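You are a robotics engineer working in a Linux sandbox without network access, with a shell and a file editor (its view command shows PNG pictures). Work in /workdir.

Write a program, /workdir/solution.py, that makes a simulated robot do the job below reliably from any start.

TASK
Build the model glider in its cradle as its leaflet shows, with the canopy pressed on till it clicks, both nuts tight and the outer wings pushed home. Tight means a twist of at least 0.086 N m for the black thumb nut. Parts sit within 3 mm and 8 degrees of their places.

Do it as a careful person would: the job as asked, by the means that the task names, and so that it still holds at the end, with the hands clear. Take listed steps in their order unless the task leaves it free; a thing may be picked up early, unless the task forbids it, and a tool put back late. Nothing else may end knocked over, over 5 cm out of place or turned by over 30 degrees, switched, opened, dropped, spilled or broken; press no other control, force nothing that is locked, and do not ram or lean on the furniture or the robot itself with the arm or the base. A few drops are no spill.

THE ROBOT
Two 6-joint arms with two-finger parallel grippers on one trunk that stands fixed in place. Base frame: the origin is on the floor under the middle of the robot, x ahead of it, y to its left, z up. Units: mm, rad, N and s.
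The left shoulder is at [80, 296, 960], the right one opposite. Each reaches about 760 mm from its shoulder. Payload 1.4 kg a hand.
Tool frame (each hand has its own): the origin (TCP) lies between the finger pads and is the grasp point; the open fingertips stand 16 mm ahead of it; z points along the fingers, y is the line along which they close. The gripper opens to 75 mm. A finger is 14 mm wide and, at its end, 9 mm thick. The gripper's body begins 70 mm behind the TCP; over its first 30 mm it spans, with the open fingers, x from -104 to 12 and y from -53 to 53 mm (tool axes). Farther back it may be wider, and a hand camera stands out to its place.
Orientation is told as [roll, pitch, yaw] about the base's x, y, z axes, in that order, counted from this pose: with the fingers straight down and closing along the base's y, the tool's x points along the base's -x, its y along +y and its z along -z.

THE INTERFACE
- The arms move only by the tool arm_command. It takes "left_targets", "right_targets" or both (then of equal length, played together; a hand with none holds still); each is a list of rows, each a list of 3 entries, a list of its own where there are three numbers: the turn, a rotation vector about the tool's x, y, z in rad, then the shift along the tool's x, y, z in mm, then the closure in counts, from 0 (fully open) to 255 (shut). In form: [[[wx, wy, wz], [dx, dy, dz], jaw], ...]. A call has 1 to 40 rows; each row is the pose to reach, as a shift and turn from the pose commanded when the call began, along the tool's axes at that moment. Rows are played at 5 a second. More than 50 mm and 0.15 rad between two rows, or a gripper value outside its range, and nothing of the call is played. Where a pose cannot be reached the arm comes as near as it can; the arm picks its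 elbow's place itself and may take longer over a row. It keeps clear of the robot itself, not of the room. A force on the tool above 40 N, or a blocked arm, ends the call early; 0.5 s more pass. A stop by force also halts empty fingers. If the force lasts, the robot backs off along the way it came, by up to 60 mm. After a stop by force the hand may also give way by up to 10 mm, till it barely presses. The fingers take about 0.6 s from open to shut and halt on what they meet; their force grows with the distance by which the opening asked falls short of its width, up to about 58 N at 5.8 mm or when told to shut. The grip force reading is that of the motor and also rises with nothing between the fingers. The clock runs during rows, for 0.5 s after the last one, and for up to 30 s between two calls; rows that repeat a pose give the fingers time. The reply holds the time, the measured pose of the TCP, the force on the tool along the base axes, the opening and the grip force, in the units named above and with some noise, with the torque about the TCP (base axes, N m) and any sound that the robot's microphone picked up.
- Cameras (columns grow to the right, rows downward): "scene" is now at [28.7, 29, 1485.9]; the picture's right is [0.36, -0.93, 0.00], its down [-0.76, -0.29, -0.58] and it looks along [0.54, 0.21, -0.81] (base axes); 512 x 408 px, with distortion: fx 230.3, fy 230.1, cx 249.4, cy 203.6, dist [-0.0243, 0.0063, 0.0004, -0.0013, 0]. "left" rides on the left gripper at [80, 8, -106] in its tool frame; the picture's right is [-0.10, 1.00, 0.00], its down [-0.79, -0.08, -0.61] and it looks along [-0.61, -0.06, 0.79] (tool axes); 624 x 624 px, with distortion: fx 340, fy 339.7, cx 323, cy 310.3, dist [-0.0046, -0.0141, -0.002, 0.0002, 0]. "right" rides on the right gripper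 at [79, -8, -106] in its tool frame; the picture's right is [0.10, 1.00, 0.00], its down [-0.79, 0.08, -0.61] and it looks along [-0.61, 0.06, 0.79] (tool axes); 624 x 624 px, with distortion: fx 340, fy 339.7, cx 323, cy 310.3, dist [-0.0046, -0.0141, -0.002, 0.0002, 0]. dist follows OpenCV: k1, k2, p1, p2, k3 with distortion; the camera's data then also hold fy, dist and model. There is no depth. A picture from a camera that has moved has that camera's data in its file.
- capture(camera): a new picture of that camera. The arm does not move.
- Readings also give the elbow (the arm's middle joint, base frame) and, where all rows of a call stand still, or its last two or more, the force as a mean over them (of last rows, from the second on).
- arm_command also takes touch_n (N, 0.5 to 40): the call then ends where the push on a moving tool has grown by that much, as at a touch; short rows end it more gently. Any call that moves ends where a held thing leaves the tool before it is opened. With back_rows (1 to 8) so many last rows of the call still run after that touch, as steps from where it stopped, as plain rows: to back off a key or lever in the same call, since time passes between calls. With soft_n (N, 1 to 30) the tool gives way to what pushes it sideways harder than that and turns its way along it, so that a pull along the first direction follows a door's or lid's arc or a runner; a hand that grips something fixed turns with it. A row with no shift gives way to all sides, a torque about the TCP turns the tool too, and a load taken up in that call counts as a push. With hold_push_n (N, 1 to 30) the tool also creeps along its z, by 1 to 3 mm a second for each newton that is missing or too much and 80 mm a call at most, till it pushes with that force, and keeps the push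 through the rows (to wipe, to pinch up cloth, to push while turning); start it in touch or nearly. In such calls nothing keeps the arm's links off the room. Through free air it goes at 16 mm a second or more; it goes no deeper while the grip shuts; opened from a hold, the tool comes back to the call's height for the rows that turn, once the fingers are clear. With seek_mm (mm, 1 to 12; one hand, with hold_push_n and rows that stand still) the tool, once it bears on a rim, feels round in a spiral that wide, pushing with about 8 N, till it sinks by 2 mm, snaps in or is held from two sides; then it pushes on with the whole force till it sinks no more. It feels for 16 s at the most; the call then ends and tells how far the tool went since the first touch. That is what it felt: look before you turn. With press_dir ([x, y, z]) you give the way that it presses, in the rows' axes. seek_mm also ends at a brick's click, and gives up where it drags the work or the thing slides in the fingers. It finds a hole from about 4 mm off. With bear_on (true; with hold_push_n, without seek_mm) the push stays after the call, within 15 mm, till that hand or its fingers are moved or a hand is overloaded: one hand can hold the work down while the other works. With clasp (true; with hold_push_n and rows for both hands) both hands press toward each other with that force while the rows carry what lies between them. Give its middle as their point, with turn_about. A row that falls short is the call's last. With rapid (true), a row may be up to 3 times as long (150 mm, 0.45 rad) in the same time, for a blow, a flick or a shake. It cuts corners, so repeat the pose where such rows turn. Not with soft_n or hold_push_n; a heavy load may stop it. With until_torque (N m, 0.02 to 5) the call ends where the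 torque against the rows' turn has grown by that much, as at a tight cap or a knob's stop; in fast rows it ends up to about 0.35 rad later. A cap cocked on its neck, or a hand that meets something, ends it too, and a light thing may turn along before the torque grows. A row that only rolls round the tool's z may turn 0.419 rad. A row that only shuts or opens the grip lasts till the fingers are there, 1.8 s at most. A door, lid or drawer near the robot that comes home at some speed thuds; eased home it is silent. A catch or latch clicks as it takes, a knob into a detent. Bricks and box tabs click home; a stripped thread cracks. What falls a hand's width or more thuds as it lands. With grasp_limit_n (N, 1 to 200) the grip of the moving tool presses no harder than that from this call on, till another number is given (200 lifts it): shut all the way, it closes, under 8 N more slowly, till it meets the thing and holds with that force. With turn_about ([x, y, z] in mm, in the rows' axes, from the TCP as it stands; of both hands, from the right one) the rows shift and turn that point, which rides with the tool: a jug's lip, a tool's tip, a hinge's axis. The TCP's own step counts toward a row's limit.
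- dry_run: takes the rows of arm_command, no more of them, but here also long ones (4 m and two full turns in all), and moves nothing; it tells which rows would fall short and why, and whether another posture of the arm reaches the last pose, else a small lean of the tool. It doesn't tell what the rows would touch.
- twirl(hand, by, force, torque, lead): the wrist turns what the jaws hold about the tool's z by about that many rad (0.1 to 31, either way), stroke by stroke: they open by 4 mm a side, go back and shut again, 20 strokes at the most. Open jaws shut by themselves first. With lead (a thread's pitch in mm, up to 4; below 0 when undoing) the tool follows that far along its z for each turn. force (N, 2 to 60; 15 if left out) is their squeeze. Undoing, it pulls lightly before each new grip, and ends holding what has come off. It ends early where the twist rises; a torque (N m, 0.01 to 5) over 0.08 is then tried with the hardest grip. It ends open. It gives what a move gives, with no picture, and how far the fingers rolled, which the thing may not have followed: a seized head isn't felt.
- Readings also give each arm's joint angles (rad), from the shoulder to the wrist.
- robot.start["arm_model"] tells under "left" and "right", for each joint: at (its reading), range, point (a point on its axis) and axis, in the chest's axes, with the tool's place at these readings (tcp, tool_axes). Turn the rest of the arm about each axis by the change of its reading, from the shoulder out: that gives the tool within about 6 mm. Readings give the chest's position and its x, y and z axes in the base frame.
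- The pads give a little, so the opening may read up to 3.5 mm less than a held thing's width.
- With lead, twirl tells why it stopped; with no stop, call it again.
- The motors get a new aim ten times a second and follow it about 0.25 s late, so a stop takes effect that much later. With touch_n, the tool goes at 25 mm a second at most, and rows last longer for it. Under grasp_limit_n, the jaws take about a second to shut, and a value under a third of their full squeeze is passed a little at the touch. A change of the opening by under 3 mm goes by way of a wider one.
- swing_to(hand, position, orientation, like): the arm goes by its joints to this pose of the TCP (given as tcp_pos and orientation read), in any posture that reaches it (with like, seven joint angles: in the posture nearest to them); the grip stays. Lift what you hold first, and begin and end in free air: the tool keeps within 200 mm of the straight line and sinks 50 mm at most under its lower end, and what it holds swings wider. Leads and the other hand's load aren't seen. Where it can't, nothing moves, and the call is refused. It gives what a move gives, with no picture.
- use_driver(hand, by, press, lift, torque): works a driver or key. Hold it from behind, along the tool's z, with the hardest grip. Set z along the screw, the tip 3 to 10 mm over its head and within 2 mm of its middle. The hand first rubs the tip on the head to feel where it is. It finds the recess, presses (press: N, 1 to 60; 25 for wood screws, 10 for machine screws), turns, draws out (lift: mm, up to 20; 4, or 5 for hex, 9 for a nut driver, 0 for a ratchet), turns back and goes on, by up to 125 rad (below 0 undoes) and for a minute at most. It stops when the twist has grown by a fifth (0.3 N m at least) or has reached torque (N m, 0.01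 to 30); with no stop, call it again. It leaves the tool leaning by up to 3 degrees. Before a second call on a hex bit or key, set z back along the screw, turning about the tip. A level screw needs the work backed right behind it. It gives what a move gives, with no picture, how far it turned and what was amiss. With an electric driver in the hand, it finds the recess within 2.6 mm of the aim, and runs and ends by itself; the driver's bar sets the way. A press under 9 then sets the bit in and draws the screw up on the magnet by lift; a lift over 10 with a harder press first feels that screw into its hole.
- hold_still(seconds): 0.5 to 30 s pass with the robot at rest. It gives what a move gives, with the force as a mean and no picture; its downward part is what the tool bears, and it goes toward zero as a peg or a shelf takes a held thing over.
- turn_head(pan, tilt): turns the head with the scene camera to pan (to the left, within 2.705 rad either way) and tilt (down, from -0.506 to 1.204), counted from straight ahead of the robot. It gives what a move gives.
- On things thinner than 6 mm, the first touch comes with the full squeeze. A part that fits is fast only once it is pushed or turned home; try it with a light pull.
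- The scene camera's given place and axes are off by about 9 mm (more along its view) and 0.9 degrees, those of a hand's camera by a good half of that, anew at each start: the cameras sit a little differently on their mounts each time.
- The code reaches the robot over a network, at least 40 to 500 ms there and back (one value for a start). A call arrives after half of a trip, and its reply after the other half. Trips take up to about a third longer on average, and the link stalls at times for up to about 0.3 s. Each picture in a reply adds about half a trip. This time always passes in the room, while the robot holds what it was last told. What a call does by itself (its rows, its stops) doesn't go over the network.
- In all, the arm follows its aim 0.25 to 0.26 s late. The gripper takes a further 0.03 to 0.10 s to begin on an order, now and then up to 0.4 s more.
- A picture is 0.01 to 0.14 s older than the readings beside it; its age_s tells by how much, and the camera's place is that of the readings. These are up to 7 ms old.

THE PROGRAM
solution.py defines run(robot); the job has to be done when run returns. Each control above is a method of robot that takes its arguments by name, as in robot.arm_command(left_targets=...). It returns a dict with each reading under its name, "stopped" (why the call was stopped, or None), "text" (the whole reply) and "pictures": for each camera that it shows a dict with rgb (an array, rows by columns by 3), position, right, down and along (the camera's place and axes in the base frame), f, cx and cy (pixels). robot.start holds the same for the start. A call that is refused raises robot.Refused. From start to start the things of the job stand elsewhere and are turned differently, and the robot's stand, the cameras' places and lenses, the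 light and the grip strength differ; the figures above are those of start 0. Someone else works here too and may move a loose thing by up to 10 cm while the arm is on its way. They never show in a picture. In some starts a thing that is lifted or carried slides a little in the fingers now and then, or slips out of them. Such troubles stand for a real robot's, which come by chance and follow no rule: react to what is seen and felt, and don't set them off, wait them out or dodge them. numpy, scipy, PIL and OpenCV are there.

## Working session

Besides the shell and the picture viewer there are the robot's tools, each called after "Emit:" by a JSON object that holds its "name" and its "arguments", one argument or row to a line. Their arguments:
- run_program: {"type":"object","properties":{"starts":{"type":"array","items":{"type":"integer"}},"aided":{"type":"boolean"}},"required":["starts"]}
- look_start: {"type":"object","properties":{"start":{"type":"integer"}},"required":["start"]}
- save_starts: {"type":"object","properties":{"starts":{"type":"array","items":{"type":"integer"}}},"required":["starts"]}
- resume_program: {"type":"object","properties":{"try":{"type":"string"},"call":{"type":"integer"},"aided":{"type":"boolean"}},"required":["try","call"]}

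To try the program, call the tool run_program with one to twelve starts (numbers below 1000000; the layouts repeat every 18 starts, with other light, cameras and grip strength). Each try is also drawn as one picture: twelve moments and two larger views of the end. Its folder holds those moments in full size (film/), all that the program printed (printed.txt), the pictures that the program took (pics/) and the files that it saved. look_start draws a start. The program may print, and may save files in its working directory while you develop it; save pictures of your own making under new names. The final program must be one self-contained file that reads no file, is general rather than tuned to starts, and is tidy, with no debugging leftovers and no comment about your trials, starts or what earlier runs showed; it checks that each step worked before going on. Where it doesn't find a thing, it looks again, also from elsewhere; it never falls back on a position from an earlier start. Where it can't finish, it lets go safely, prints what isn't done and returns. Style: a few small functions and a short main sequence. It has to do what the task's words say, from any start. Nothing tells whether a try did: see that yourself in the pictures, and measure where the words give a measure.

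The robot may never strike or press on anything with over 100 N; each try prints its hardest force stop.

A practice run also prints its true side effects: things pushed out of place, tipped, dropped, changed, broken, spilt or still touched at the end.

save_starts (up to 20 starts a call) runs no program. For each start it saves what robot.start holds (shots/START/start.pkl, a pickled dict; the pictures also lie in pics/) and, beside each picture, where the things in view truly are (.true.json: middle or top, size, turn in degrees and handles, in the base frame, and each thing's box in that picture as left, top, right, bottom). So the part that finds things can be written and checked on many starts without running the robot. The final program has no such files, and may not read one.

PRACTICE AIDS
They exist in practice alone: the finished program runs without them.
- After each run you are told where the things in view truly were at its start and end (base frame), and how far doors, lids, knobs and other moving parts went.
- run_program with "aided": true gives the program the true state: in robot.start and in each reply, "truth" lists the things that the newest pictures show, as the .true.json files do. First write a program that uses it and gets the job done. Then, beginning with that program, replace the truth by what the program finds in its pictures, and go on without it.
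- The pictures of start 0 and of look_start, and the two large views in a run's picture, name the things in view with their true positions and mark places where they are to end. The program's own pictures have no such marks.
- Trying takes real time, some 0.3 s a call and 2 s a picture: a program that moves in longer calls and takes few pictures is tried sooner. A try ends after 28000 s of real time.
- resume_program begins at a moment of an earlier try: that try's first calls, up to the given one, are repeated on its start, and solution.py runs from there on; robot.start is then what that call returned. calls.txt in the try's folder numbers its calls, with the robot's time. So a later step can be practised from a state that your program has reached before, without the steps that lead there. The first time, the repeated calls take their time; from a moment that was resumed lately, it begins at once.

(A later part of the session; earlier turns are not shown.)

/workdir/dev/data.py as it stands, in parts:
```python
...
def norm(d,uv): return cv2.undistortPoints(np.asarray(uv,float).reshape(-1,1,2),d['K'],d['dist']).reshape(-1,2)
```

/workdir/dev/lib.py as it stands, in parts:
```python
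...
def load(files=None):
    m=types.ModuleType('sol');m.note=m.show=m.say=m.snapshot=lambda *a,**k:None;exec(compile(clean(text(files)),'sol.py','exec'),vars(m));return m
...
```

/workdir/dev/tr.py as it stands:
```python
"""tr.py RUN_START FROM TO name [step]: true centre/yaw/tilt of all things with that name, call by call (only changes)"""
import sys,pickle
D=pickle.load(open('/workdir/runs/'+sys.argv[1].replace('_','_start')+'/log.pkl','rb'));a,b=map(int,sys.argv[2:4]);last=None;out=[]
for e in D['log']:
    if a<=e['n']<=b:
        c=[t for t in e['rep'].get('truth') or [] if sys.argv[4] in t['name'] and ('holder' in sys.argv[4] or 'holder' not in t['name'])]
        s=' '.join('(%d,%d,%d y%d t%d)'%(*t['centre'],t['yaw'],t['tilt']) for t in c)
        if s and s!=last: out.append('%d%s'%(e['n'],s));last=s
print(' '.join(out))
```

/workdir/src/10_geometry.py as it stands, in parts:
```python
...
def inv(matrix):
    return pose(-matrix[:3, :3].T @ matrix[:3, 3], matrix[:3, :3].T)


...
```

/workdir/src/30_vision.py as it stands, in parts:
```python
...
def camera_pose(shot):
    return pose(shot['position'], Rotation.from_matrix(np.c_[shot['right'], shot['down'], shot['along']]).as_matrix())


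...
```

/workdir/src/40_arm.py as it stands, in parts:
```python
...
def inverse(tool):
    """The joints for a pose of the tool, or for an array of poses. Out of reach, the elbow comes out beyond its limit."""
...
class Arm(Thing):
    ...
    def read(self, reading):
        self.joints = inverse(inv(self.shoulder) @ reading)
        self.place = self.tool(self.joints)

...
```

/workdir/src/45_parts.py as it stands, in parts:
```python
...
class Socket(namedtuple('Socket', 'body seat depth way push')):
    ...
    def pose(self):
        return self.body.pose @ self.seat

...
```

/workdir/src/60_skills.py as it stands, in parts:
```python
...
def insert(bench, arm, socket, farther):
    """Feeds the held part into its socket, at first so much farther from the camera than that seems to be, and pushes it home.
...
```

```bash
cd /workdir; export OMP_NUM_THREADS=1; awk '$1>=755 && $1<=1200' runs/034_start191/notes.txt | grep -E "!!" | cut -c1-130 | head -110; python3 dev/tr.py 034_191 755 800 fin; python3 dev/tr.py 034_191 755 800 fuselage
```

```text
755 PECK fin [-0.2 0.2 0.0] st 0 left 21.8  !!
757 PECK fin [-0.5 0.9 0.0] st 0 left 17.2  !!
759 PECK fin [2.5 -0.2 -0.0] st 0 left 14.8  !!
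761 PECK fin [1.0 -0.5 -0.0] st 1 left 14.1  !!
763 PECK fin [1.4 0.4 0.0] st 0 left 11.1  !!
765 PECK fin [3.8 -0.1 -0.0] st 1 left 11.3  !!
767 PECK fin [-0.4 1.6 0.0] st 2 left 10.9  !!
769 PECK fin [5.7 -1.3 -0.0] st 3 left 11.1  !!
771 PECK fin [-2.2 3.0 0.0] st 4 left 10.9  !!
773 PECK fin [6.0 -1.7 -0.0] st 5 left 10.3  !!
775 PECK fin [1.7 0.3 0.0] st 0 left 7.8  !!
777 PECK fin [8.2 -3.9 -0.0] st 0 left 2.0 ASTRAY !!
782 TROUBLE fin the fuselage does not show in its place !!
790 PECK fin [2.6 0.7 0.0] st 0 left 20.2  !!
792 PECK fin [-0.3 0.6 0.0] st 0 left 17.6  !!
794 PECK fin [0.4 0.7 0.0] st 0 left 15.8  !!
796 PECK fin [0.0 0.9 0.0] st 0 left 13.1  !!
798 PECK fin [0.0 -0.4 -0.0] st 0 left 10.1  !!
800 PECK fin [0.6 -0.2 0.0] st 0 left 7.3  !!
802 PECK fin [1.0 -0.4 0.0] st 0 left 5.2  !!
804 PECK fin [0.4 3.5 0.0] st 0 left 2.8  !!
810 PLAN fin left 3.4 [-1 0 51 0 -45 0]  !!
828 PECK fin [1.8 -0.7 -0.0] st 0 left 19.5  !!
830 PECK fin [2.7 1.1 0.0] st 1 left 18.9  !!
832 PECK fin [4.9 -0.8 0.0] st 2 left 19.9  !!
834 PECK fin [2.7 0.2 0.0] st 0 left 17.8  !!
836 PECK fin [4.9 -1.2 -0.0] st 1 left 22.4  !!
838 PECK fin [3.3 -1.5 -0.0] st 2 left 19.0  !!
840 PECK fin [4.4 0.1 0.0] st 0 left 13.4  !!
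842 PECK fin [2.1 0.4 0.0] st 1 left 13.0  !!
844 PECK fin [2.3 0.1 0.0] st 2 left 12.7  !!
846 PECK fin [4.1 -1.0 -0.0] st 0 left 12.0  !!
848 PECK fin [1.1 0.7 0.0] st 1 left 12.2  !!
850 PECK fin [0.5 0.8 0.0] st 2 left 11.5  !!
852 PECK fin [0.2 -0.3 -0.0] st 3 left 11.3  !!
854 PECK fin [1.5 -0.8 -0.0] st 4 left 12.3  !!
856 PECK fin [-3.6 1.5 0.0] st 0 left 10.5  !!
858 PECK fin [9.5 -3.7 -0.0] st 0 left 6.3 ASTRAY !!
867 PECK fin [4.4 -1.7 -0.0] st 0 left 26.9  !!
869 PECK fin [0.9 -0.9 -0.0] st 0 left 18.2  !!
871 PECK fin [1.8 0.9 0.0] st 0 left 13.2  !!
873 PECK fin [4.4 -1.0 -0.0] st 0 left 11.6  !!
875 PECK fin [5.6 -2.5 -0.0] st 0 left 9.2  !!
877 PECK fin [5.6 -1.4 -0.0] st 1 left 9.0  !!
879 PECK fin [4.9 -1.1 -0.0] st 2 left 8.2  !!
881 PECK fin [-0.3 1.0 0.0] st 3 left 9.9  !!
883 PECK fin [5.5 -2.4 -0.0] st 0 left 4.3  !!
885 PECK fin [7.6 -2.6 -0.0] st 0 left 0.8 ASTRAY !!
894 PECK fin [2.6 -0.1 0.0] st 0 left 20.2  !!
896 PECK fin [-0.6 -0.8 -0.0] st 1 left 19.4  !!
898 PECK fin [-1.6 0.3 0.0] st 0 left 17.9  !!
900 PECK fin [-0.3 -0.7 -0.0] st 1 left 18.4  !!
902 PECK fin [-0.6 -0.9 -0.0] st 2 left 17.1  !!
904 PECK fin [-1.2 0.5 0.0] st 0 left 16.6  !!
906 PECK fin [-1.1 -2.1 -0.0] st 1 left 18.0  !!
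908 PECK fin [-1.0 -0.2 -0.0] st 2 left 18.5  !!
910 PECK fin [-0.2 -0.9 -0.0] st 3 left 16.6  !!
912 PECK fin [-1.0 0.6 0.0] st 0 left 13.6  !!
914 PECK fin [-1.8 0.3 0.0] st 0 left 12.3  !!
916 PECK fin [-1.7 -0.3 -0.0] st 0 left 10.7  !!
918 PECK fin [-1.1 -0.2 -0.0] st 1 left 12.0  !!
920 PECK fin [-3.1 0.8 0.0] st 2 left 9.9  !!
922 PECK fin [-2.6 0.1 -0.0] st 3 left 10.7  !!
924 PECK fin [-7.0 1.2 0.0] st 4 left 11.2  !!
926 PECK fin [4.0 -3.1 -0.0] st 5 left 18.2  !!
928 PECK fin [-1.0 -0.7 -0.0] st 6 left 14.8  !!
930 PECK fin [0.8 -0.8 -0.0] st 7 left 10.2  !!
932 PECK fin [-6.0 2.0 0.0] st 0 left 9.4  !!
934 PECK fin [5.5 -3.0 -0.0] st 1 left 10.7  !!
936 PECK fin [-7.2 2.0 0.0] st 2 left 15.4  !!
938 PECK fin [-0.5 -1.5 -0.0] st 3 left 10.6  !!
940 PECK fin [-6.9 1.9 0.0] st 4 left 13.2  !!
942 PECK fin [-2.5 1.0 0.0] st 5 left 10.7  !!
944 PECK fin [-6.9 1.4 0.0] st 6 left 10.2  !!
946 PECK fin [-1.3 0.6 0.0] st 7 left 9.7  !!
948 PECK fin [-5.9 0.1 -0.0] st 8 left 9.0  !!
952 TROUBLE fin the fin does not go in !!
961 PECK fin [2.5 1.5 0.0] st 0 left 19.5  !!
963 PECK fin [-0.4 0.8 0.0] st 0 left 16.2  !!
965 PECK fin [0.5 -1.1 -0.0] st 0 left 14.6  !!
967 PECK fin [1.4 -0.4 0.0] st 0 left 12.2  !!
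969 PECK fin [-0.5 0.4 0.0] st 0 left 9.6  !!
971 PECK fin [3.7 -0.7 0.0] st 1 left 10.1  !!
973 PECK fin [-1.5 -1.1 -0.0] st 2 left 8.7  !!
975 PECK fin [-2.2 -1.0 -0.0] st 0 left 6.9  !!
977 PECK fin [-2.4 -1.1 -0.0] st 0 left 2.9  !!
983 STOPOVER fin left 1.1 [521.5 66.3 760.0 0.0 0.0 0.2] !!
996 TROUBLE fin the fin's holder does not show in its place !!
998 DIVERGED [-2 -23 -85 -14 3 2] !!
1005 PECK fin [1.0 0.1 0.0] st 0 left 20.7  !!
1007 PECK fin [1.2 0.1 0.0] st 0 left 16.6  !!
1009 PECK fin [-0.2 1.2 0.0] st 0 left 12.3  !!
1011 PECK fin [1.2 -0.5 0.0] st 0 left 8.9  !!
1013 PECK fin [1.5 -0.4 0.0] st 0 left 6.0  !!
1015 PECK fin [2.8 0.2 0.0] st 0 left 1.3  !!
1021 STOPOVER fin left 1.4 [521.5 66.3 760.0 0.0 0.0 0.2] !!
1041 PECK fin [-0.3 -0.7 -0.0] st 0 left 16.4  !!
1043 PECK fin [2.0 -1.3 0.0] st 1 left 16.9  !!
1045 PECK fin [2.1 0.2 0.0] st 0 left 14.8  !!
1047 PECK fin [1.5 0.6 0.0] st 0 left 13.3  !!
1049 PECK fin [1.9 -0.9 0.0] st 1 left 14.1  !!
1051 PECK fin [-0.7 3.3 0.0] st 2 left 12.2  !!
1053 PECK fin [3.8 -5.5 -0.0] st 3 left 13.4  !!
1055 PECK fin [0.1 1.8 0.0] st 0 left 9.2  !!
1057 PECK fin [2.3 4.0 0.0] st 1 left 12.0  !!
1059 PECK fin [2.9 -3.7 -0.0] st 2 left 10.6  !!
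1061 PECK fin [-5.6 8.0 0.0] st 0 left 7.5 ASTRAY !!
1069 PECK fin [3.3 -2.7 -0.0] st 0 left 21.4  !!
1071 PECK fin [2.6 4.8 0.0] st 1 left 20.3  !!
1073 PECK fin [4.6 -3.0 -0.0] st 0 left 16.0  !!
755(629,-17,846 y-90 t1) 756(628,-17,842 y-90 t0) 757(627,-16,842 y-90 t0) 758(631,-18,840 y-89 t1) 760(631,-17,839 y-89 t1) 762(631,-17,836 y-89 t1) 764(633,-17,836 y-90 t1) 766(633,-18,836 y-89 t1) 768(633,-17,836 y-89 t1) 770(631,-16,836 y-89 t1) 772(634,-18,835 y-89 t1) 774(635,-19,833 y-89 t2) 776(635,-19,829 y-89 t1) 777(635,-19,826 y-89 t1) 778(636,-20,833 y-89 t2) 779(635,-18,828 y-89 t2) 780(639,-22,868 y-89 t5) 781(613,-25,898 y-90 t4) 782(611,-24,892 y-90 t3) 783(607,-23,894 y-90 t2) 784(604,-21,913 y-90 t2) 785(531,139,829 y-79 t0) 786(532,139,829 y-79 t0) 787(567,142,831 y-79 t1) 788(566,142,806 y-79 t1) 789(568,141,801 y-79 t1) 791(565,141,799 y-79 t1) 793(566,141,797 y-79 t1) 795(566,142,794 y-79 t1) 797(565,142,792 y-79 t1) 799(566,143,789 y-79 t1)
755(469,-20,797 y-90 t0) 758(468,-20,797 y-90 t0) 760(468,-20,798 y-90 t0) 762(468,-20,797 y-90 t0) 775(468,-20,798 y-90 t0) 776(468,-20,797 y-90 t0) 778(469,-20,798 y-90 t0) 779(468,-20,797 y-90 t0)
```

```bash
cd /workdir; export OMP_NUM_THREADS=1; awk '$1>=745 && $1<=782' runs/034_start191/notes.txt | grep -E "FIT|outlook|PLAN" | cut -c1-140 | head -70; python3 dev/fits.py 330 034_191:769-771:fin 034_191:769-771:cradle 034_191:777-777:fin 034_191:782-782:fuselage 2>&1 | tail -2
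```

```text
747 FIT fin q0.79 at [540.6 147.8 788.7] [-0.9 -0.2 10.6] moved [-0.4 -0.5 -0.2] [-1.2 0.1 -0.5]
747 outlook (-35, 0, 25) -0.72
749 FIT fin q0.83 at [577.5 -10.6 847.0] [0.4 0.8 0.7] moved [-0.3 -0.4 0.1] [-1.1 0.4 -0.5]
749 FIT cradle q0.73 at [391.1 -14.1 739.0] [0.4 -0.0 0.8] moved [3.0 -1.2 -0.9] [0.4 -0.0 -0.1]
749 FIT fuselage q0.78 at [395.9 -14.6 768.7] [0.6 -0.0 0.9] moved [0.3 -0.2 -0.2] [0.2 0.0 0.2]
753 FIT fin q0.83 at [616.3 -13.5 824.0] [0.3 -0.5 0.8] moved [-0.5 -0.4 -0.1] [-1.1 0.5 -0.5]
753 FIT cradle q0.22 at [391.1 -14.5 739.1] [0.4 -0.0 0.8] moved [0.0 -0.3 0.1] [-0.0 -0.0 0.0]
755 FIT fin q0.84 at [612.6 -11.4 822.0] [0.4 -0.6 0.8] moved [-1.0 -0.3 -0.4] [-1.1 0.1 -0.5]
755 FIT cradle q0.25 at [390.1 -13.9 737.8] [0.4 -0.0 0.8] moved [-1.0 0.3 -1.2] [-0.0 -0.0 0.0]
757 FIT fin q0.83 at [612.3 -10.6 817.4] [0.7 -0.0 1.1] moved [-0.5 -0.4 -0.1] [-1.0 0.2 -0.4]
757 FIT cradle q0.25 at [390.6 -15.2 738.0] [0.4 -0.0 0.8] moved [-0.5 -1.0 -1.0] [-0.0 -0.0 0.0]
759 FIT fin q0.81 at [615.3 -11.7 815.0] [0.2 -0.9 1.2] moved [-0.3 -0.4 -0.2] [-1.0 0.0 -0.4]
759 FIT cradle q0.23 at [391.2 -15.1 738.3] [0.4 -0.0 0.8] moved [0.1 -1.0 -0.7] [-0.0 -0.0 0.0]
761 FIT fin q0.80 at [613.8 -12.1 814.3] [0.1 -0.4 1.1] moved [-0.6 -0.4 -0.1] [-1.0 0.3 -0.5]
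761 FIT cradle q0.31 at [393.3 -14.1 740.1] [0.4 -0.0 0.8] moved [2.2 0.1 1.1] [-0.0 0.0 0.0]
763 FIT fin q0.80 at [614.1 -11.1 811.3] [0.3 -0.4 1.1] moved [-0.5 -0.4 -0.1] [-1.1 0.2 -0.4]
763 FIT cradle q0.43 at [393.9 -15.6 739.9] [0.4 -0.0 0.8] moved [2.9 -1.5 0.9] [-0.0 0.0 0.0]
765 FIT fin q0.79 at [616.6 -11.6 811.5] [0.2 -0.6 0.9] moved [-0.7 -0.4 -0.1] [-1.1 0.4 -0.6]
765 FIT cradle q0.20 at [391.3 -15.6 738.4] [0.4 -0.0 0.8] moved [0.2 -1.4 -0.6] [-0.0 -0.0 0.0]
767 FIT fin q0.80 at [615.4 -11.3 810.8] [0.2 -0.9 1.1] moved [-0.5 -0.4 -0.2] [-0.9 0.3 -0.5]
767 FIT cradle q0.69 at [394.1 -15.8 738.7] [0.4 -0.0 0.8] moved [3.0 -1.6 -0.3] [-0.1 0.0 0.1]
769 FIT fin q0.77 at [618.5 -12.9 811.3] [0.1 -0.7 1.1] moved [-0.5 -0.4 -0.1] [-1.0 0.3 -0.5]
769 FIT cradle q0.15 at [391.0 -14.6 739.3] [0.4 -0.0 0.8] moved [-0.1 -0.4 0.3] [0.0 0.0 -0.0]
771 FIT fin q0.84 at [612.3 -9.4 811.0] [0.1 -0.8 1.1] moved [-0.6 -0.4 -0.1] [-1.0 0.4 -0.5]
771 FIT cradle q0.72 at [392.9 -15.2 738.8] [0.4 -0.0 0.8] moved [1.8 -1.0 -0.2] [-0.0 -0.0 0.0]
773 FIT fin q0.80 at [618.8 -13.2 810.5] [0.1 -1.1 1.3] moved [-0.5 -0.4 -0.2] [-1.0 0.2 -0.4]
773 FIT cradle q0.25 at [390.6 -14.3 736.5] [0.4 -0.0 0.8] moved [-0.5 -0.1 -2.5] [-0.0 -0.0 0.0]
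775 FIT fin q0.80 at [616.4 -12.9 807.5] [-0.4 -1.5 1.5] moved [-0.4 -0.4 -0.2] [-1.0 0.0 -0.4]
775 FIT cradle q0.69 at [393.0 -16.0 738.5] [0.4 -0.0 0.8] moved [1.9 -1.8 -0.5] [-0.0 0.0 0.0]
777 FIT fin q0.71 at [620.9 -15.3 802.2] [-0.2 -0.9 1.1] moved [-0.5 -0.4 -0.2] [-0.9 0.1 -0.5]
777 FIT cradle q0.25 at [391.2 -13.4 737.7] [0.4 -0.0 0.8] moved [0.1 0.8 -1.3] [-0.0 -0.0 0.0]
780 outlook (-35, 0, 25) -0.72
782 FIT fin q0.84 at [584.7 -14.9 857.9] [-0.8 -0.5 0.5] moved [-0.4 -0.4 0.1] [-1.2 0.6 -0.7]
782 FIT cradle q0.04 at [388.5 -12.9 741.1] [-0.0 0.0 0.9] moved [0.4 0.4 1.1] [-0.0 0.0 -0.0]
782 FIT cradle q0.06 at [394.4 -14.1 741.4] [-0.0 0.0 1.0] moved [6.3 -0.6 1.4] [-0.0 0.0 0.1]
782 FIT fuselage q0.04 at [392.9 -13.2 769.9] [-0.2 -0.1 0.9] moved [0.1 0.2 0.1] [-0.2 -0.1 0.1]
```

View /tmp/m1.png

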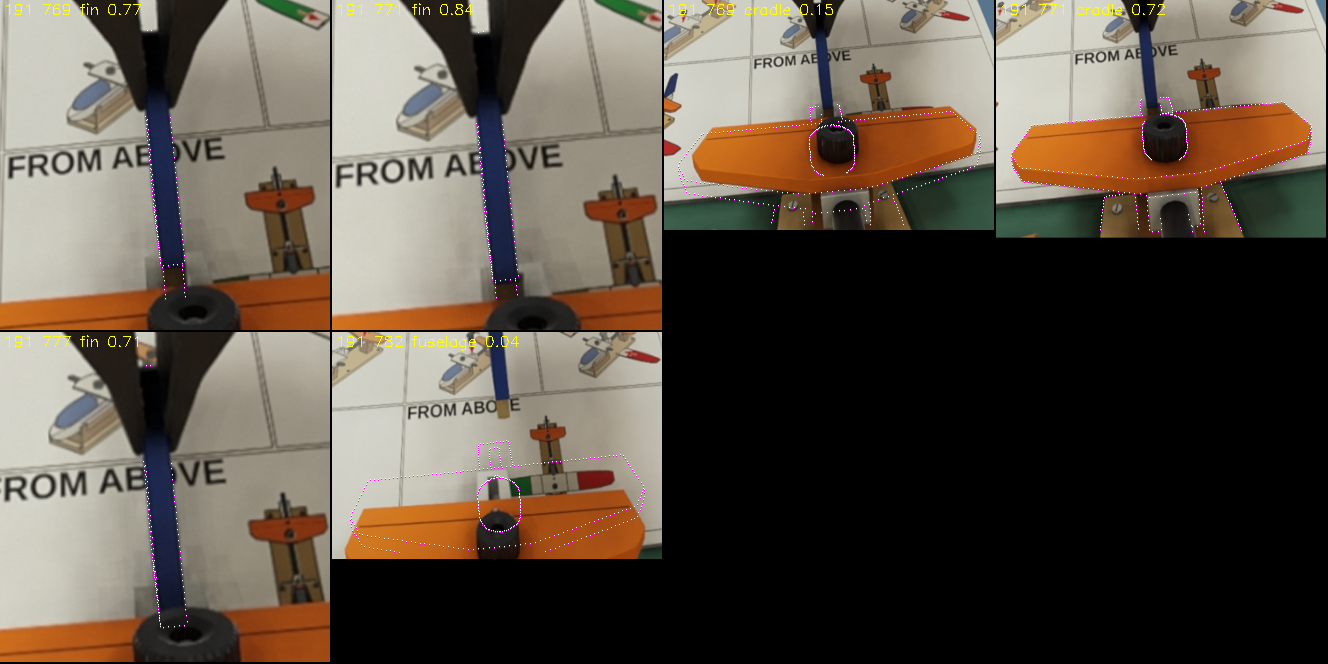

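```bash
cd /workdir; export OMP_NUM_THREADS=1; cat > /tmp/s1.py <<'E'
import pickle,sys,numpy as np,glob
sys.path.insert(0,'dev')
import lib
L=lib.load(99)
def drift(d):
    D=pickle.load(open(d+'/log.pkl','rb'));out=[];prev=None
    for e in D['log']:
        if e['name']=='capture' and prev and prev['name']=='arm_command':
            h=e['kw']['camera']
            if h in('left','right') and h+'_targets' in prev['kw']:
                r=prev['rep'];p=e['pics'][h]
                T=L.pose(r[h+'_tcp_pos'],L.Rotation.from_euler('xyz',r[h+'_orientation']).as_matrix()@L.DOWN)
                s=D['start'];T0=L.pose(s[h+'_tcp_pos'],L.Rotation.from_euler('xyz',s[h+'_orientation']).as_matrix()@L.DOWN)
                M=L.inv(T0)@L.camera_pose(s['pictures'][h]);T1=L.camera_pose(p)@L.inv(M)
                out.append((e['n'],np.linalg.norm((T1-T)[:3,3]),(T1-T)[:3,3],p.get('age_s'),r[h+'_joint angles']))
        prev=e
    return out
if __name__=='__main__':
    o=drift('runs/034_start191')
    for n,d,v,a,j in o:
        if 745<n<800: print(n,v.round(1),a,j)
    for d in sorted(glob.glob('runs/034_start*')):
        o=drift(d);x=np.array([k[1] for k in o]);print(d[-3:],len(x),'>1:',(x>1).sum(),'>2:',(x>2).sum(),'>4:',(x>4).sum(),'max %.1f'%x.max())
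E
python3 /tmp/s1.py
```

```text
747 [0.2 0.3 0.5] 0.03 [0.442, 0.576, 0.0, 1.784, -0.033, 2.025, 0.466]
749 [0.8 0.4 0.8] 0.045 [0.67, 0.948, 0.0, 0.869, 0.546, 2.066, 0.508]
753 [ 0.3 -0.5  0.4] 0.048 [0.635, 1.159, 0.0, 0.565, 0.6, 2.058, 0.469]
755 [ 0.3 -0.   1.8] 0.048 [0.637, 1.134, 0.0, 0.625, 0.574, 2.059, 0.471]
757 [-1.   0.6 -0.9] 0.03 [0.635, 1.152, 0.0, 0.597, 0.586, 2.058, 0.476]
759 [0.5 0.1 0.5] 0.022 [0.635, 1.138, 0.0, 0.644, 0.545, 2.058, 0.475]
761 [0.4 0.1 0.7] 0.021 [0.635, 1.136, 0.0, 0.649, 0.545, 2.054, 0.478]
763 [ 0.4  1.1 -0.7] 0.044 [0.635, 1.141, 0.0, 0.644, 0.545, 2.056, 0.475]
765 [-0.1  0.3  0.1] 0.052 [0.632, 1.148, 0.0, 0.635, 0.539, 2.056, 0.471]
767 [-0.   0.2  0.8] 0.021 [0.634, 1.131, 0.0, 0.675, 0.513, 2.059, 0.471]
769 [0.4 0.3 0.9] 0.021 [0.632, 1.166, 0.0, 0.607, 0.552, 2.054, 0.475]
771 [0.5 0.6 0.2] 0.042 [0.635, 1.1, 0.0, 0.737, 0.483, 2.059, 0.473]
773 [0.4 0.5 0.8] 0.025 [0.634, 1.159, 0.0, 0.625, 0.536, 2.059, 0.475]
775 [ 0.6  0.8 -0.4] 0.044 [0.635, 1.124, 0.0, 0.703, 0.485, 2.059, 0.48]
777 [ 1.4 -0.9  2. ] 0.034 [0.63, 1.189, 0.0, 0.597, 0.545, 2.047, 0.475]
782 [ 2.9 -2.2  7.1] 0.041 [0.668, 0.946, 0.0, 0.859, 0.541, 2.066, 0.503]
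786 [0.7 1.6 0.6] 0.044 [0.492, 0.442, 0.0, 1.911, -0.003, 2.072, 0.504]
790 [-0.   0.5  0.4] 0.029 [0.45, 0.6, 0.0, 1.792, -0.063, 2.053, 0.469]
792 [0.5 0.6 0.4] 0.024 [0.449, 0.597, 0.0, 1.812, -0.075, 2.047, 0.475]
794 [ 0.2 -0.   0.5] 0.035 [0.445, 0.602, 0.0, 1.812, -0.084, 2.046, 0.469]
796 [0.3 0.5 0.5] 0.023 [0.445, 0.607, 0.0, 1.813, -0.089, 2.046, 0.473]
798 [0.3 0.2 0.6] 0.041 [0.447, 0.613, 0.0, 1.815, -0.094, 2.046, 0.473]
184 220 >1: 113 >2: 9 >4: 0 max 2.9
185 216 >1: 48 >2: 4 >4: 0 max 3.7
186 217 >1: 111 >2: 9 >4: 0 max 3.3
187 237 >1: 77 >2: 0 >4: 0 max 1.8
188 195 >1: 28 >2: 0 >4: 0 max 1.8
189 198 >1: 100 >2: 6 >4: 0 max 2.6
190 212 >1: 57 >2: 1 >4: 0 max 3.7
191 355 >1: 123 >2: 25 >4: 6 max 12.8
192 238 >1: 125 >2: 13 >4: 0 max 3.5
193 221 >1: 117 >2: 7 >4: 0 max 2.8
194 194 >1: 102 >2: 7 >4: 0 max 3.0
195 241 >1: 158 >2: 11 >4: 0 max 2.7
```

```bash
cd /workdir; export OMP_NUM_THREADS=1; awk '$1>=735 && $1<=783' runs/034_start191/notes.txt | grep -E "stir|trim|lift|PLAN|>>" | cut -c1-170; python3 - <<'E'
import pickle,sys,numpy as np
sys.path.insert(0,'dev')
import lib
L=lib.load(99);np.set_printoptions(suppress=True,linewidth=160,precision=3)
for s in (191,189,184,193):
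    st=pickle.load(open('runs/034_start%d/state_surveyed.pkl'%s,'rb'));print(s,st['arms']['left']['errors'][:17])
D=pickle.load(open('runs/034_start191/log.pkl','rb'))
for e in D['log']:
    if 748<=e['n']<=783 and e['name']=='arm_command':
        r=e['rep'];T=L.pose(r['left_tcp_pos'],L.Rotation.from_euler('xyz',r['left_orientation']).as_matrix()@L.DOWN)
        print(e['n'],len(e['kw']['left_targets']),r['time'],np.array(r['left_tcp_pos']),L.inverse(L.inv(L.pose((60,300,960)))@T),np.array(r['left_joint angles']),r['chest position'] if 'chest position' in r else '')
E
```

```text
735 PLAN fin left 3.5 [-1 0 51 0 -45 0]  !!
745 lift l z815.6 err [-0.4 0.3 -1.9] rot [0.1 0.2 -0.1] lag [-0.1 -0.4 2.9] F [2 1 -1] T [0.00 -0.05 0.02] dj [-1 -7 -1 5 1 -2] w4.7
746 lift l z838.7 err [1.4 -0.7 -0.8] rot [-0.1 -0.0 -0.1] lag [-0.4 -0.1 5.7] F [-0 -1 -1] T [0.00 -0.01 0.02] dj [-2 -14 1 7 3 -1] w4.7
752 trim l z873.9 err [3.0 -1.1 5.5] rot [-0.4 -0.6 -0.1] lag [-2.0 1.5 -6.3] F [1 -1 0] T [0.01 0.00 0.04] dj [-0 -5 28 -10 1 2] w4.7
754 stir l z871.0 err [-0.4 0.4 0.2] rot [-0.2 -0.2 -0.1] lag [-1.2 1.0 -3.8] F [-5 5 -1] T [0.00 -0.05 0.05] dj [0 -5 22 -11 1 1] w4.7
756 stir l z868.6 err [0.2 0.4 -0.6] rot [-0.4 -0.4 0.1] lag [-1.8 1.1 -3.2] F [6 -4 1] T [-0.02 0.03 0.04] dj [-0 -4 15 -2 0 -2] w4.7
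758 stir l z865.1 err [1.1 0.1 0.7] rot [-0.5 -0.7 0.2] lag [-2.6 1.3 -4.6] F [-3 2 -1] T [-0.01 -0.04 0.02] dj [-0 -4 17 -0 -2 -3] w4.7
760 stir l z864.0 err [0.4 -0.2 1.9] rot [-0.6 -0.7 0.2] lag [-1.9 1.6 -5.8] F [-2 2 -1] T [-0.03 -0.07 -0.01] dj [0 3 10 2 -1 -4] w4.7
762 stir l z862.3 err [0.7 -0.5 1.8] rot [-0.5 -0.4 0.1] lag [-2.0 2.1 -5.8] F [4 -3 1] T [0.00 0.03 -0.03] dj [1 -8 33 -15 0 -3] w4.7
764 stir l z861.7 err [2.1 -0.4 3.5] rot [-0.6 -0.8 0.2] lag [-3.5 1.7 -7.5] F [4 -3 2] T [-0.02 0.12 -0.02] dj [-1 -8 36 -11 -1 -2] w4.7
766 stir l z860.4 err [2.2 -0.3 2.2] rot [-0.5 -0.8 0.1] lag [-3.3 1.8 -6.4] F [-4 2 -1] T [0.01 -0.04 0.01] dj [-0 -5 26 -3 -3 -1] w4.7
768 stir l z860.9 err [0.8 0.3 3.5] rot [-0.5 -0.7 0.1] lag [-2.1 1.4 -8.3] F [-4 4 -1] T [-0.05 -0.04 -0.01] dj [0 5 14 -2 -2 -1] w4.7
770 stir l z861.2 err [0.6 0.9 3.5] rot [-0.5 -1.0 0.2] lag [-1.5 0.7 -8.2] F [1 -2 1] T [0.03 0.11 -0.03] dj [1 16 -10 14 -6 -1] w4.7
772 stir l z860.2 err [2.6 -0.1 3.1] rot [-0.6 -0.9 0.2] lag [-3.6 1.8 -8.6] F [-3 2 1] T [-0.06 -0.01 0.01] dj [-0 -3 28 -4 -4 -3] w4.7
774 stir l z858.4 err [4.7 -2.1 1.8] rot [-1.1 -1.5 0.4] lag [-5.4 3.6 -7.4] F [5 -3 1] T [-0.03 -0.03 0.00] dj [1 -5 21 15 -6 -7] w4.7
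776 stir l z850.9 err [2.3 -0.7 -3.7] rot [-0.7 -0.6 0.1] lag [-3.9 2.2 -0.4] F [6 -4 -0] T [0.06 -0.04 0.03] dj [-2 -16 26 5 2 -4] w4.7
779 lift l z853.3 err [0.8 -0.3 -13.7] rot [0.1 0.3 -0.1] lag [-1.7 0.8 10.8] F [1 -1 -2] T [0.00 -0.01 0.02] dj [-1 -8 -29 39 1 -1] w4.7
783 lift l z919.2 err [0.4 -2.1 3.2] rot [-0.1 -0.4 0.2] lag [-2.6 -0.4 -4.6] F [-2 2 0] T [0.00 -0.01 0.00] dj [-5 0 13 -2 7 3] w4.7
191 [ 6.778  2.875 -1.715  0.024 -0.016  0.006  0.106 -0.033 -0.004  0.001  0.001  0.002  0.004  0.002  0.002  0.002 -0.001]
189 [ 10.314 -19.413   0.824  -0.019  -0.022   0.019  -0.021   0.054   0.015   0.001  -0.001   0.006   0.004   0.001   0.003   0.002  -0.   ]
184 [17.201  0.34  -0.956 -0.003 -0.007 -0.005  0.044  0.01   0.001  0.     0.001  0.008  0.006  0.002  0.002  0.002  0.002]
193 [10.654  0.973  2.7   -0.001 -0.012  0.006  0.007  0.018 -0.05   0.     0.003  0.007 -0.001  0.002  0.002  0.002  0.   ]
748 22 1801.5 [584.1 -38.2 921.6] [-0.67   0.946  0.872  0.545  0.496  0.508] [0.67  0.948 0.    0.869 0.546 2.066 0.508] [-0.1, 0.1, 959.8]
750 9 1805.2 [615.7 -38.6 920. ] [-0.646  1.098  0.619  0.6    0.51   0.464] [0.646 1.1   0.    0.614 0.602 2.08  0.464] [-0.1, 0.1, 959.8]
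751 2 1806.4 [618.4 -38.7 897.3] [-0.638  1.152  0.584  0.607  0.489  0.472] [0.639 1.155 0.    0.581 0.607 2.059 0.471] [-0.1, 0.1, 959.8]
752 22 1811.6 [622.1 -39.8 900.6] [-0.635  1.158  0.57   0.598  0.486  0.47 ] [0.635 1.159 0.    0.565 0.6   2.058 0.469] [-0.1, 0.1, 959.8]
754 22 1817.9 [619.1 -38.4 897.5] [-0.637  1.135  0.623  0.575  0.487  0.471] [0.637 1.134 0.    0.625 0.574 2.059 0.471] [-0.1, 0.1, 959.8]
756 22 1824.0 [620.4 -38.5 895.1] [-0.635  1.149  0.603  0.583  0.486  0.475] [0.635 1.152 0.    0.597 0.586 2.058 0.476] [-0.1, 0.1, 959.8]
758 22 1830.0 [620.8 -38.6 891.7] [-0.635  1.136  0.646  0.545  0.486  0.476] [0.635 1.138 0.    0.644 0.545 2.058 0.475] [-0.1, 0.1, 959.8]
760 21 1836.1 [620.1 -38.9 890.6] [-0.635  1.135  0.651  0.544  0.483  0.477] [0.635 1.136 0.    0.649 0.545 2.054 0.478] [-0.1, 0.1, 959.8]
762 21 1842.2 [620.5 -39.2 888.9] [-0.635  1.141  0.646  0.543  0.484  0.475] [0.635 1.141 0.    0.644 0.545 2.056 0.475] [-0.1, 0.1, 959.8]
764 21 1848.0 [623.2 -38.7 888.5] [-0.633  1.151  0.631  0.542  0.485  0.472] [0.632 1.148 0.    0.635 0.539 2.056 0.471] [-0.2, 0.1, 959.8]
766 22 1854.1 [621.6 -38.3 887.2] [-0.635  1.133  0.675  0.515  0.489  0.473] [0.634 1.131 0.    0.675 0.513 2.059 0.471] [-0.1, 0.1, 959.8]
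768 24 1860.4 [624.4 -39.8 887.7] [-0.632  1.165  0.608  0.551  0.483  0.473] [0.632 1.166 0.    0.607 0.552 2.054 0.475] [-0.1, 0.1, 959.8]
770 25 1867.1 [618.2 -36.7 887.9] [-0.636  1.099  0.738  0.484  0.49   0.473] [0.635 1.1   0.    0.737 0.483 2.059 0.473] [-0.2, 0.1, 959.8]
772 30 1874.7 [624.2 -40.3 887.1] [-0.634  1.159  0.624  0.537  0.489  0.475] [0.634 1.159 0.    0.625 0.536 2.059 0.475] [-0.1, 0.1, 959.8]
774 28 1882.0 [621.4 -40.  885.4] [-0.636  1.12   0.713  0.478  0.488  0.479] [0.635 1.124 0.    0.703 0.485 2.059 0.48 ] [-0.1, 0.1, 959.8]
776 24 1888.5 [625.8 -40.8 877.7] [-0.631  1.188  0.597  0.543  0.477  0.475] [0.63  1.189 0.    0.597 0.545 2.047 0.475] [-0.1, 0.1, 959.8]
778 2 1890.5 [629.2 -43.  886.4] [-0.631  1.191  0.569  0.547  0.478  0.478] [0.63  1.192 0.    0.569 0.548 2.049 0.478] [-0.1, 0.1, 959.8]
779 3 1892.3 [630.1 -43.4 880.6] [-0.63   1.21   0.552  0.55   0.476  0.477] [0.63  1.211 0.    0.55  0.552 2.049 0.476] [-0.1, 0.1, 959.8]
780 1 1893.5 [634.3 -45.6 925.2] [-0.629  1.161  0.509  0.577  0.477  0.48 ] [0.628 1.157 0.    0.517 0.572 2.047 0.48 ] [-0.1, 0.1, 959.8]
781 11 1896.5 [587.4 -38.7 926.9] [-0.667  0.947  0.858  0.542  0.496  0.504] [0.668 0.946 0.    0.859 0.541 2.066 0.503] [-0.1, 0.1, 959.8]
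783 3 1899.3 [590.4 -42.8 945.3] [-0.671  0.956  0.781  0.589  0.502  0.508] [0.67  0.956 0.    0.78  0.588 2.073 0.508] [-0.1, 0.1, 959.8]
```

```bash
cd /workdir; cat dev/cases.py; cat /tmp/a3.py | head -30; cat dev/logs.py | head -50; python3 - <<'E'
import glob,re,collections
C=collections.defaultdict(list)
for f in sorted(glob.glob('/workdir/runs/03[024]_start*/notes.txt')):
    N=open(f).read().split('\n')
    for i,l in enumerate(N):
        m=re.match(r'(\d+) PECK (\D+?) \[',l)
        if m:
            for k in (1,2):
                q=re.match(r'\d+ FIT (cradle|fin.s holder) q(\S+)',N[i-k])
                if q: C[m[2]+('/h' if q[1]!='cradle' else '')].append(float(q[2]));break
import numpy as np
for k,v in C.items(): v=np.array(v);print(k,len(v),'<.5: %.2f'%(v<.5).mean(),'<.3: %.2f'%(v<.3).mean(),'med %.2f'%np.median(v))
E
```

```text
"""the benches of run 032 with fallen parts"""
import sys; sys.path.insert(0,'/workdir/dev')
import p1,logs,numpy as np
L=p1.L
def case(run,name,at):
    f=[f for f in logs.fits(run.replace('_','_start')) if f['name']==name and f['at']<=at and f['q']>0.5][-1]
    B=p1.state(run,'surveyed');B.stand_place=B.parts['fin'].holder.pose
    for t in B.things:
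        if t.name in f['scene']: t.place=t.anchor=f['scene'][t.name];t.parent=None
    for q in B.parts.values():
        if q.name!=name and q.place is not None and np.linalg.norm((q.pose-q.goal)[:3,3])<9: q.put(q.pose,q.body)
    p=B.parts[name];p.parent=None;p.rest=p.place=f['pose'];return B,p
PODS=[('032_162',888),('032_163',989),('032_167',885),('032_168',783),('032_169',1450),('032_171',760),('032_171',786),('032_173',35),('031_158',2000)]
import sys,time; sys.path.insert(0,'/workdir/dev')
from cases import *
def d(P,start):
    if not P: return 'NONE'
    a,b=start@P.grip.tool,P.goal@P.grip.tool
    return '%s%.1f w%.0f[%.0f>%.0f]'%(P.arm.name[0],P.cost,P.grip.width,np.degrees(np.arccos(-a[2,2])),np.degrees(np.arccos(-b[2,2])))
C=[(r,'pod',a) for r,a in PODS[:8]]+[('032_166','weight',252),('032_165','green wing',1624),('032_173','green wing',1074)]
for run,name,at in C[int(sys.argv[1])::2]:
    B,p=case(run,name,at);t0=time.time();obs=B.obstacles(p)
    P=L.best_plan(B.arms,p,p.lying,p.goal@p.seatings,p.entry,obs);s=d(P,p.lying)
    Q=L.plan_stopover(B,p,False);s+=' SO '+d(Q,p.lying)
    if Q: s+=' %s up%.1f '%(Q.goal[:2,3].round(),Q.goal[2,2])+d(L.plan_onward(B,p,Q.goal,L.when_due(B,p)),Q.goal)
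    print(run,name,s,'%.0fs'%(time.time()-t0),[x[:2].round().astype(int).tolist() for x in L.free_spots(B,p)[3:]],flush=True)
"""pictures and fits of dev runs"""
import sys,pickle,glob,cv2,numpy as np
sys.path.insert(0,'/workdir/dev')
import lib
from geo import save
def fits(run):
    run='/workdir/runs/'+run;D=pickle.load(open(run+'/log.pkl','rb'))
    P={int(f.split('/')[-1].split('_')[0]):f for f in glob.glob(run+'/pics/*.png')}
    shots=[l for l in D['log'] if l['pics']];files=[P[k] for k in sorted(P) if k>0][-len(shots):]
    S={l['n']:(f,list(l['pics'].values())[0]) for l,f in zip(shots,files)}
    for f in D['fits']: f['file'],f['shot']=S[f['call']]
    return D['fits']
def picture(L,f):
    p=L.Picture(dict(f['shot'],rgb=cv2.imread(f['file'])[...,::-1].copy()),f['camera']);p.free=np.unpackbits(f['free'])[:p.free.size].reshape(p.free.shape).copy();return p
def ortho(p,T,O,u,v,ur,vr,s=6,grid=10,label=''):
    A,B=np.meshgrid(np.arange(ur[0],ur[1],1/s),np.arange(vr[1],vr[0],-1/s))
    X=np.array(O)+A[...,None]*np.array(u)+B[...,None]*np.array(v)
    im=cv2.remap(p.rgb.astype('u1'),p.project(X@T[:3,:3].T+T[:3,3]).astype('f4'),None,cv2.INTER_CUBIC)
    for a in range(int(np.ceil(ur[0]/grid))*grid,int(ur[1]),grid):
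        x=int(round((a-ur[0])*s));cv2.putText(im,str(a),(x-10,im.shape[0]-4),0,0.38,(0,255,255))
        for b in range(int(np.ceil(vr[0]/grid))*grid,int(vr[1]),grid): cv2.drawMarker(im,(x,int(round((vr[1]-b)*s))),(255,0,255),cv2.MARKER_CROSS,4)
    for b in range(int(np.ceil(vr[0]/grid))*grid,int(vr[1]),grid): cv2.putText(im,str(b),(0,int((vr[1]-b)*s)+4),0,0.38,(0,255,255))
    cv2.putText(im,label,(30,12),0,0.45,(255,255,0));return im
def scene(L,f,B):
    """sets the bench's things to the logged scene; parts near their seats ride on their bodies"""
    S=f['scene'];B.cradle.place=B.cradle.anchor=S['cradle']
    for p in B.parts.values():
        p.parent=None;p.place=S.get(p.name)
        if p.holder: p.holder.place=S.get(p.holder.name)
        if p.place is not None and p.body.place is not None and (p.body is B.cradle or p.body.parent):
            if np.linalg.norm((p.place-p.body.pose@p.seat)[:3,3])<(7 if 'nut' in p.name else 3): p.put(p.place,p.body);p.anchor=p.place
    return B
def truths(run):
    D=pickle.load(open('/workdir/runs/'+run+'/log.pkl','rb'));return {e['n']:{t['name']:t for t in e['rep'].get('truth') or []} for e in D['log']}
fuselage 222 <.5: 0.08 <.3: 0.08 med 0.83
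battery 274 <.5: 0.00 <.3: 0.00 med 0.75
weight 259 <.5: 0.00 <.3: 0.00 med 0.68
canopy 557 <.5: 0.00 <.3: 0.00 med 0.75
tailplane 218 <.5: 0.07 <.3: 0.00 med 0.59
wing centre 309 <.5: 0.06 <.3: 0.00 med 0.62
wing nut 251 <.5: 0.01 <.3: 0.00 med 0.65
tail nut 252 <.5: 0.04 <.3: 0.00 med 0.66
fin 428 <.5: 0.18 <.3: 0.14 med 0.67
pod 249 <.5: 0.00 <.3: 0.00 med 0.71
green wing 419 <.5: 0.19 <.3: 0.06 med 0.65
red wing 464 <.5: 0.19 <.3: 0.02 med 0.60
fin/h 173 <.5: 0.05 <.3: 0.01 med 0.75
```

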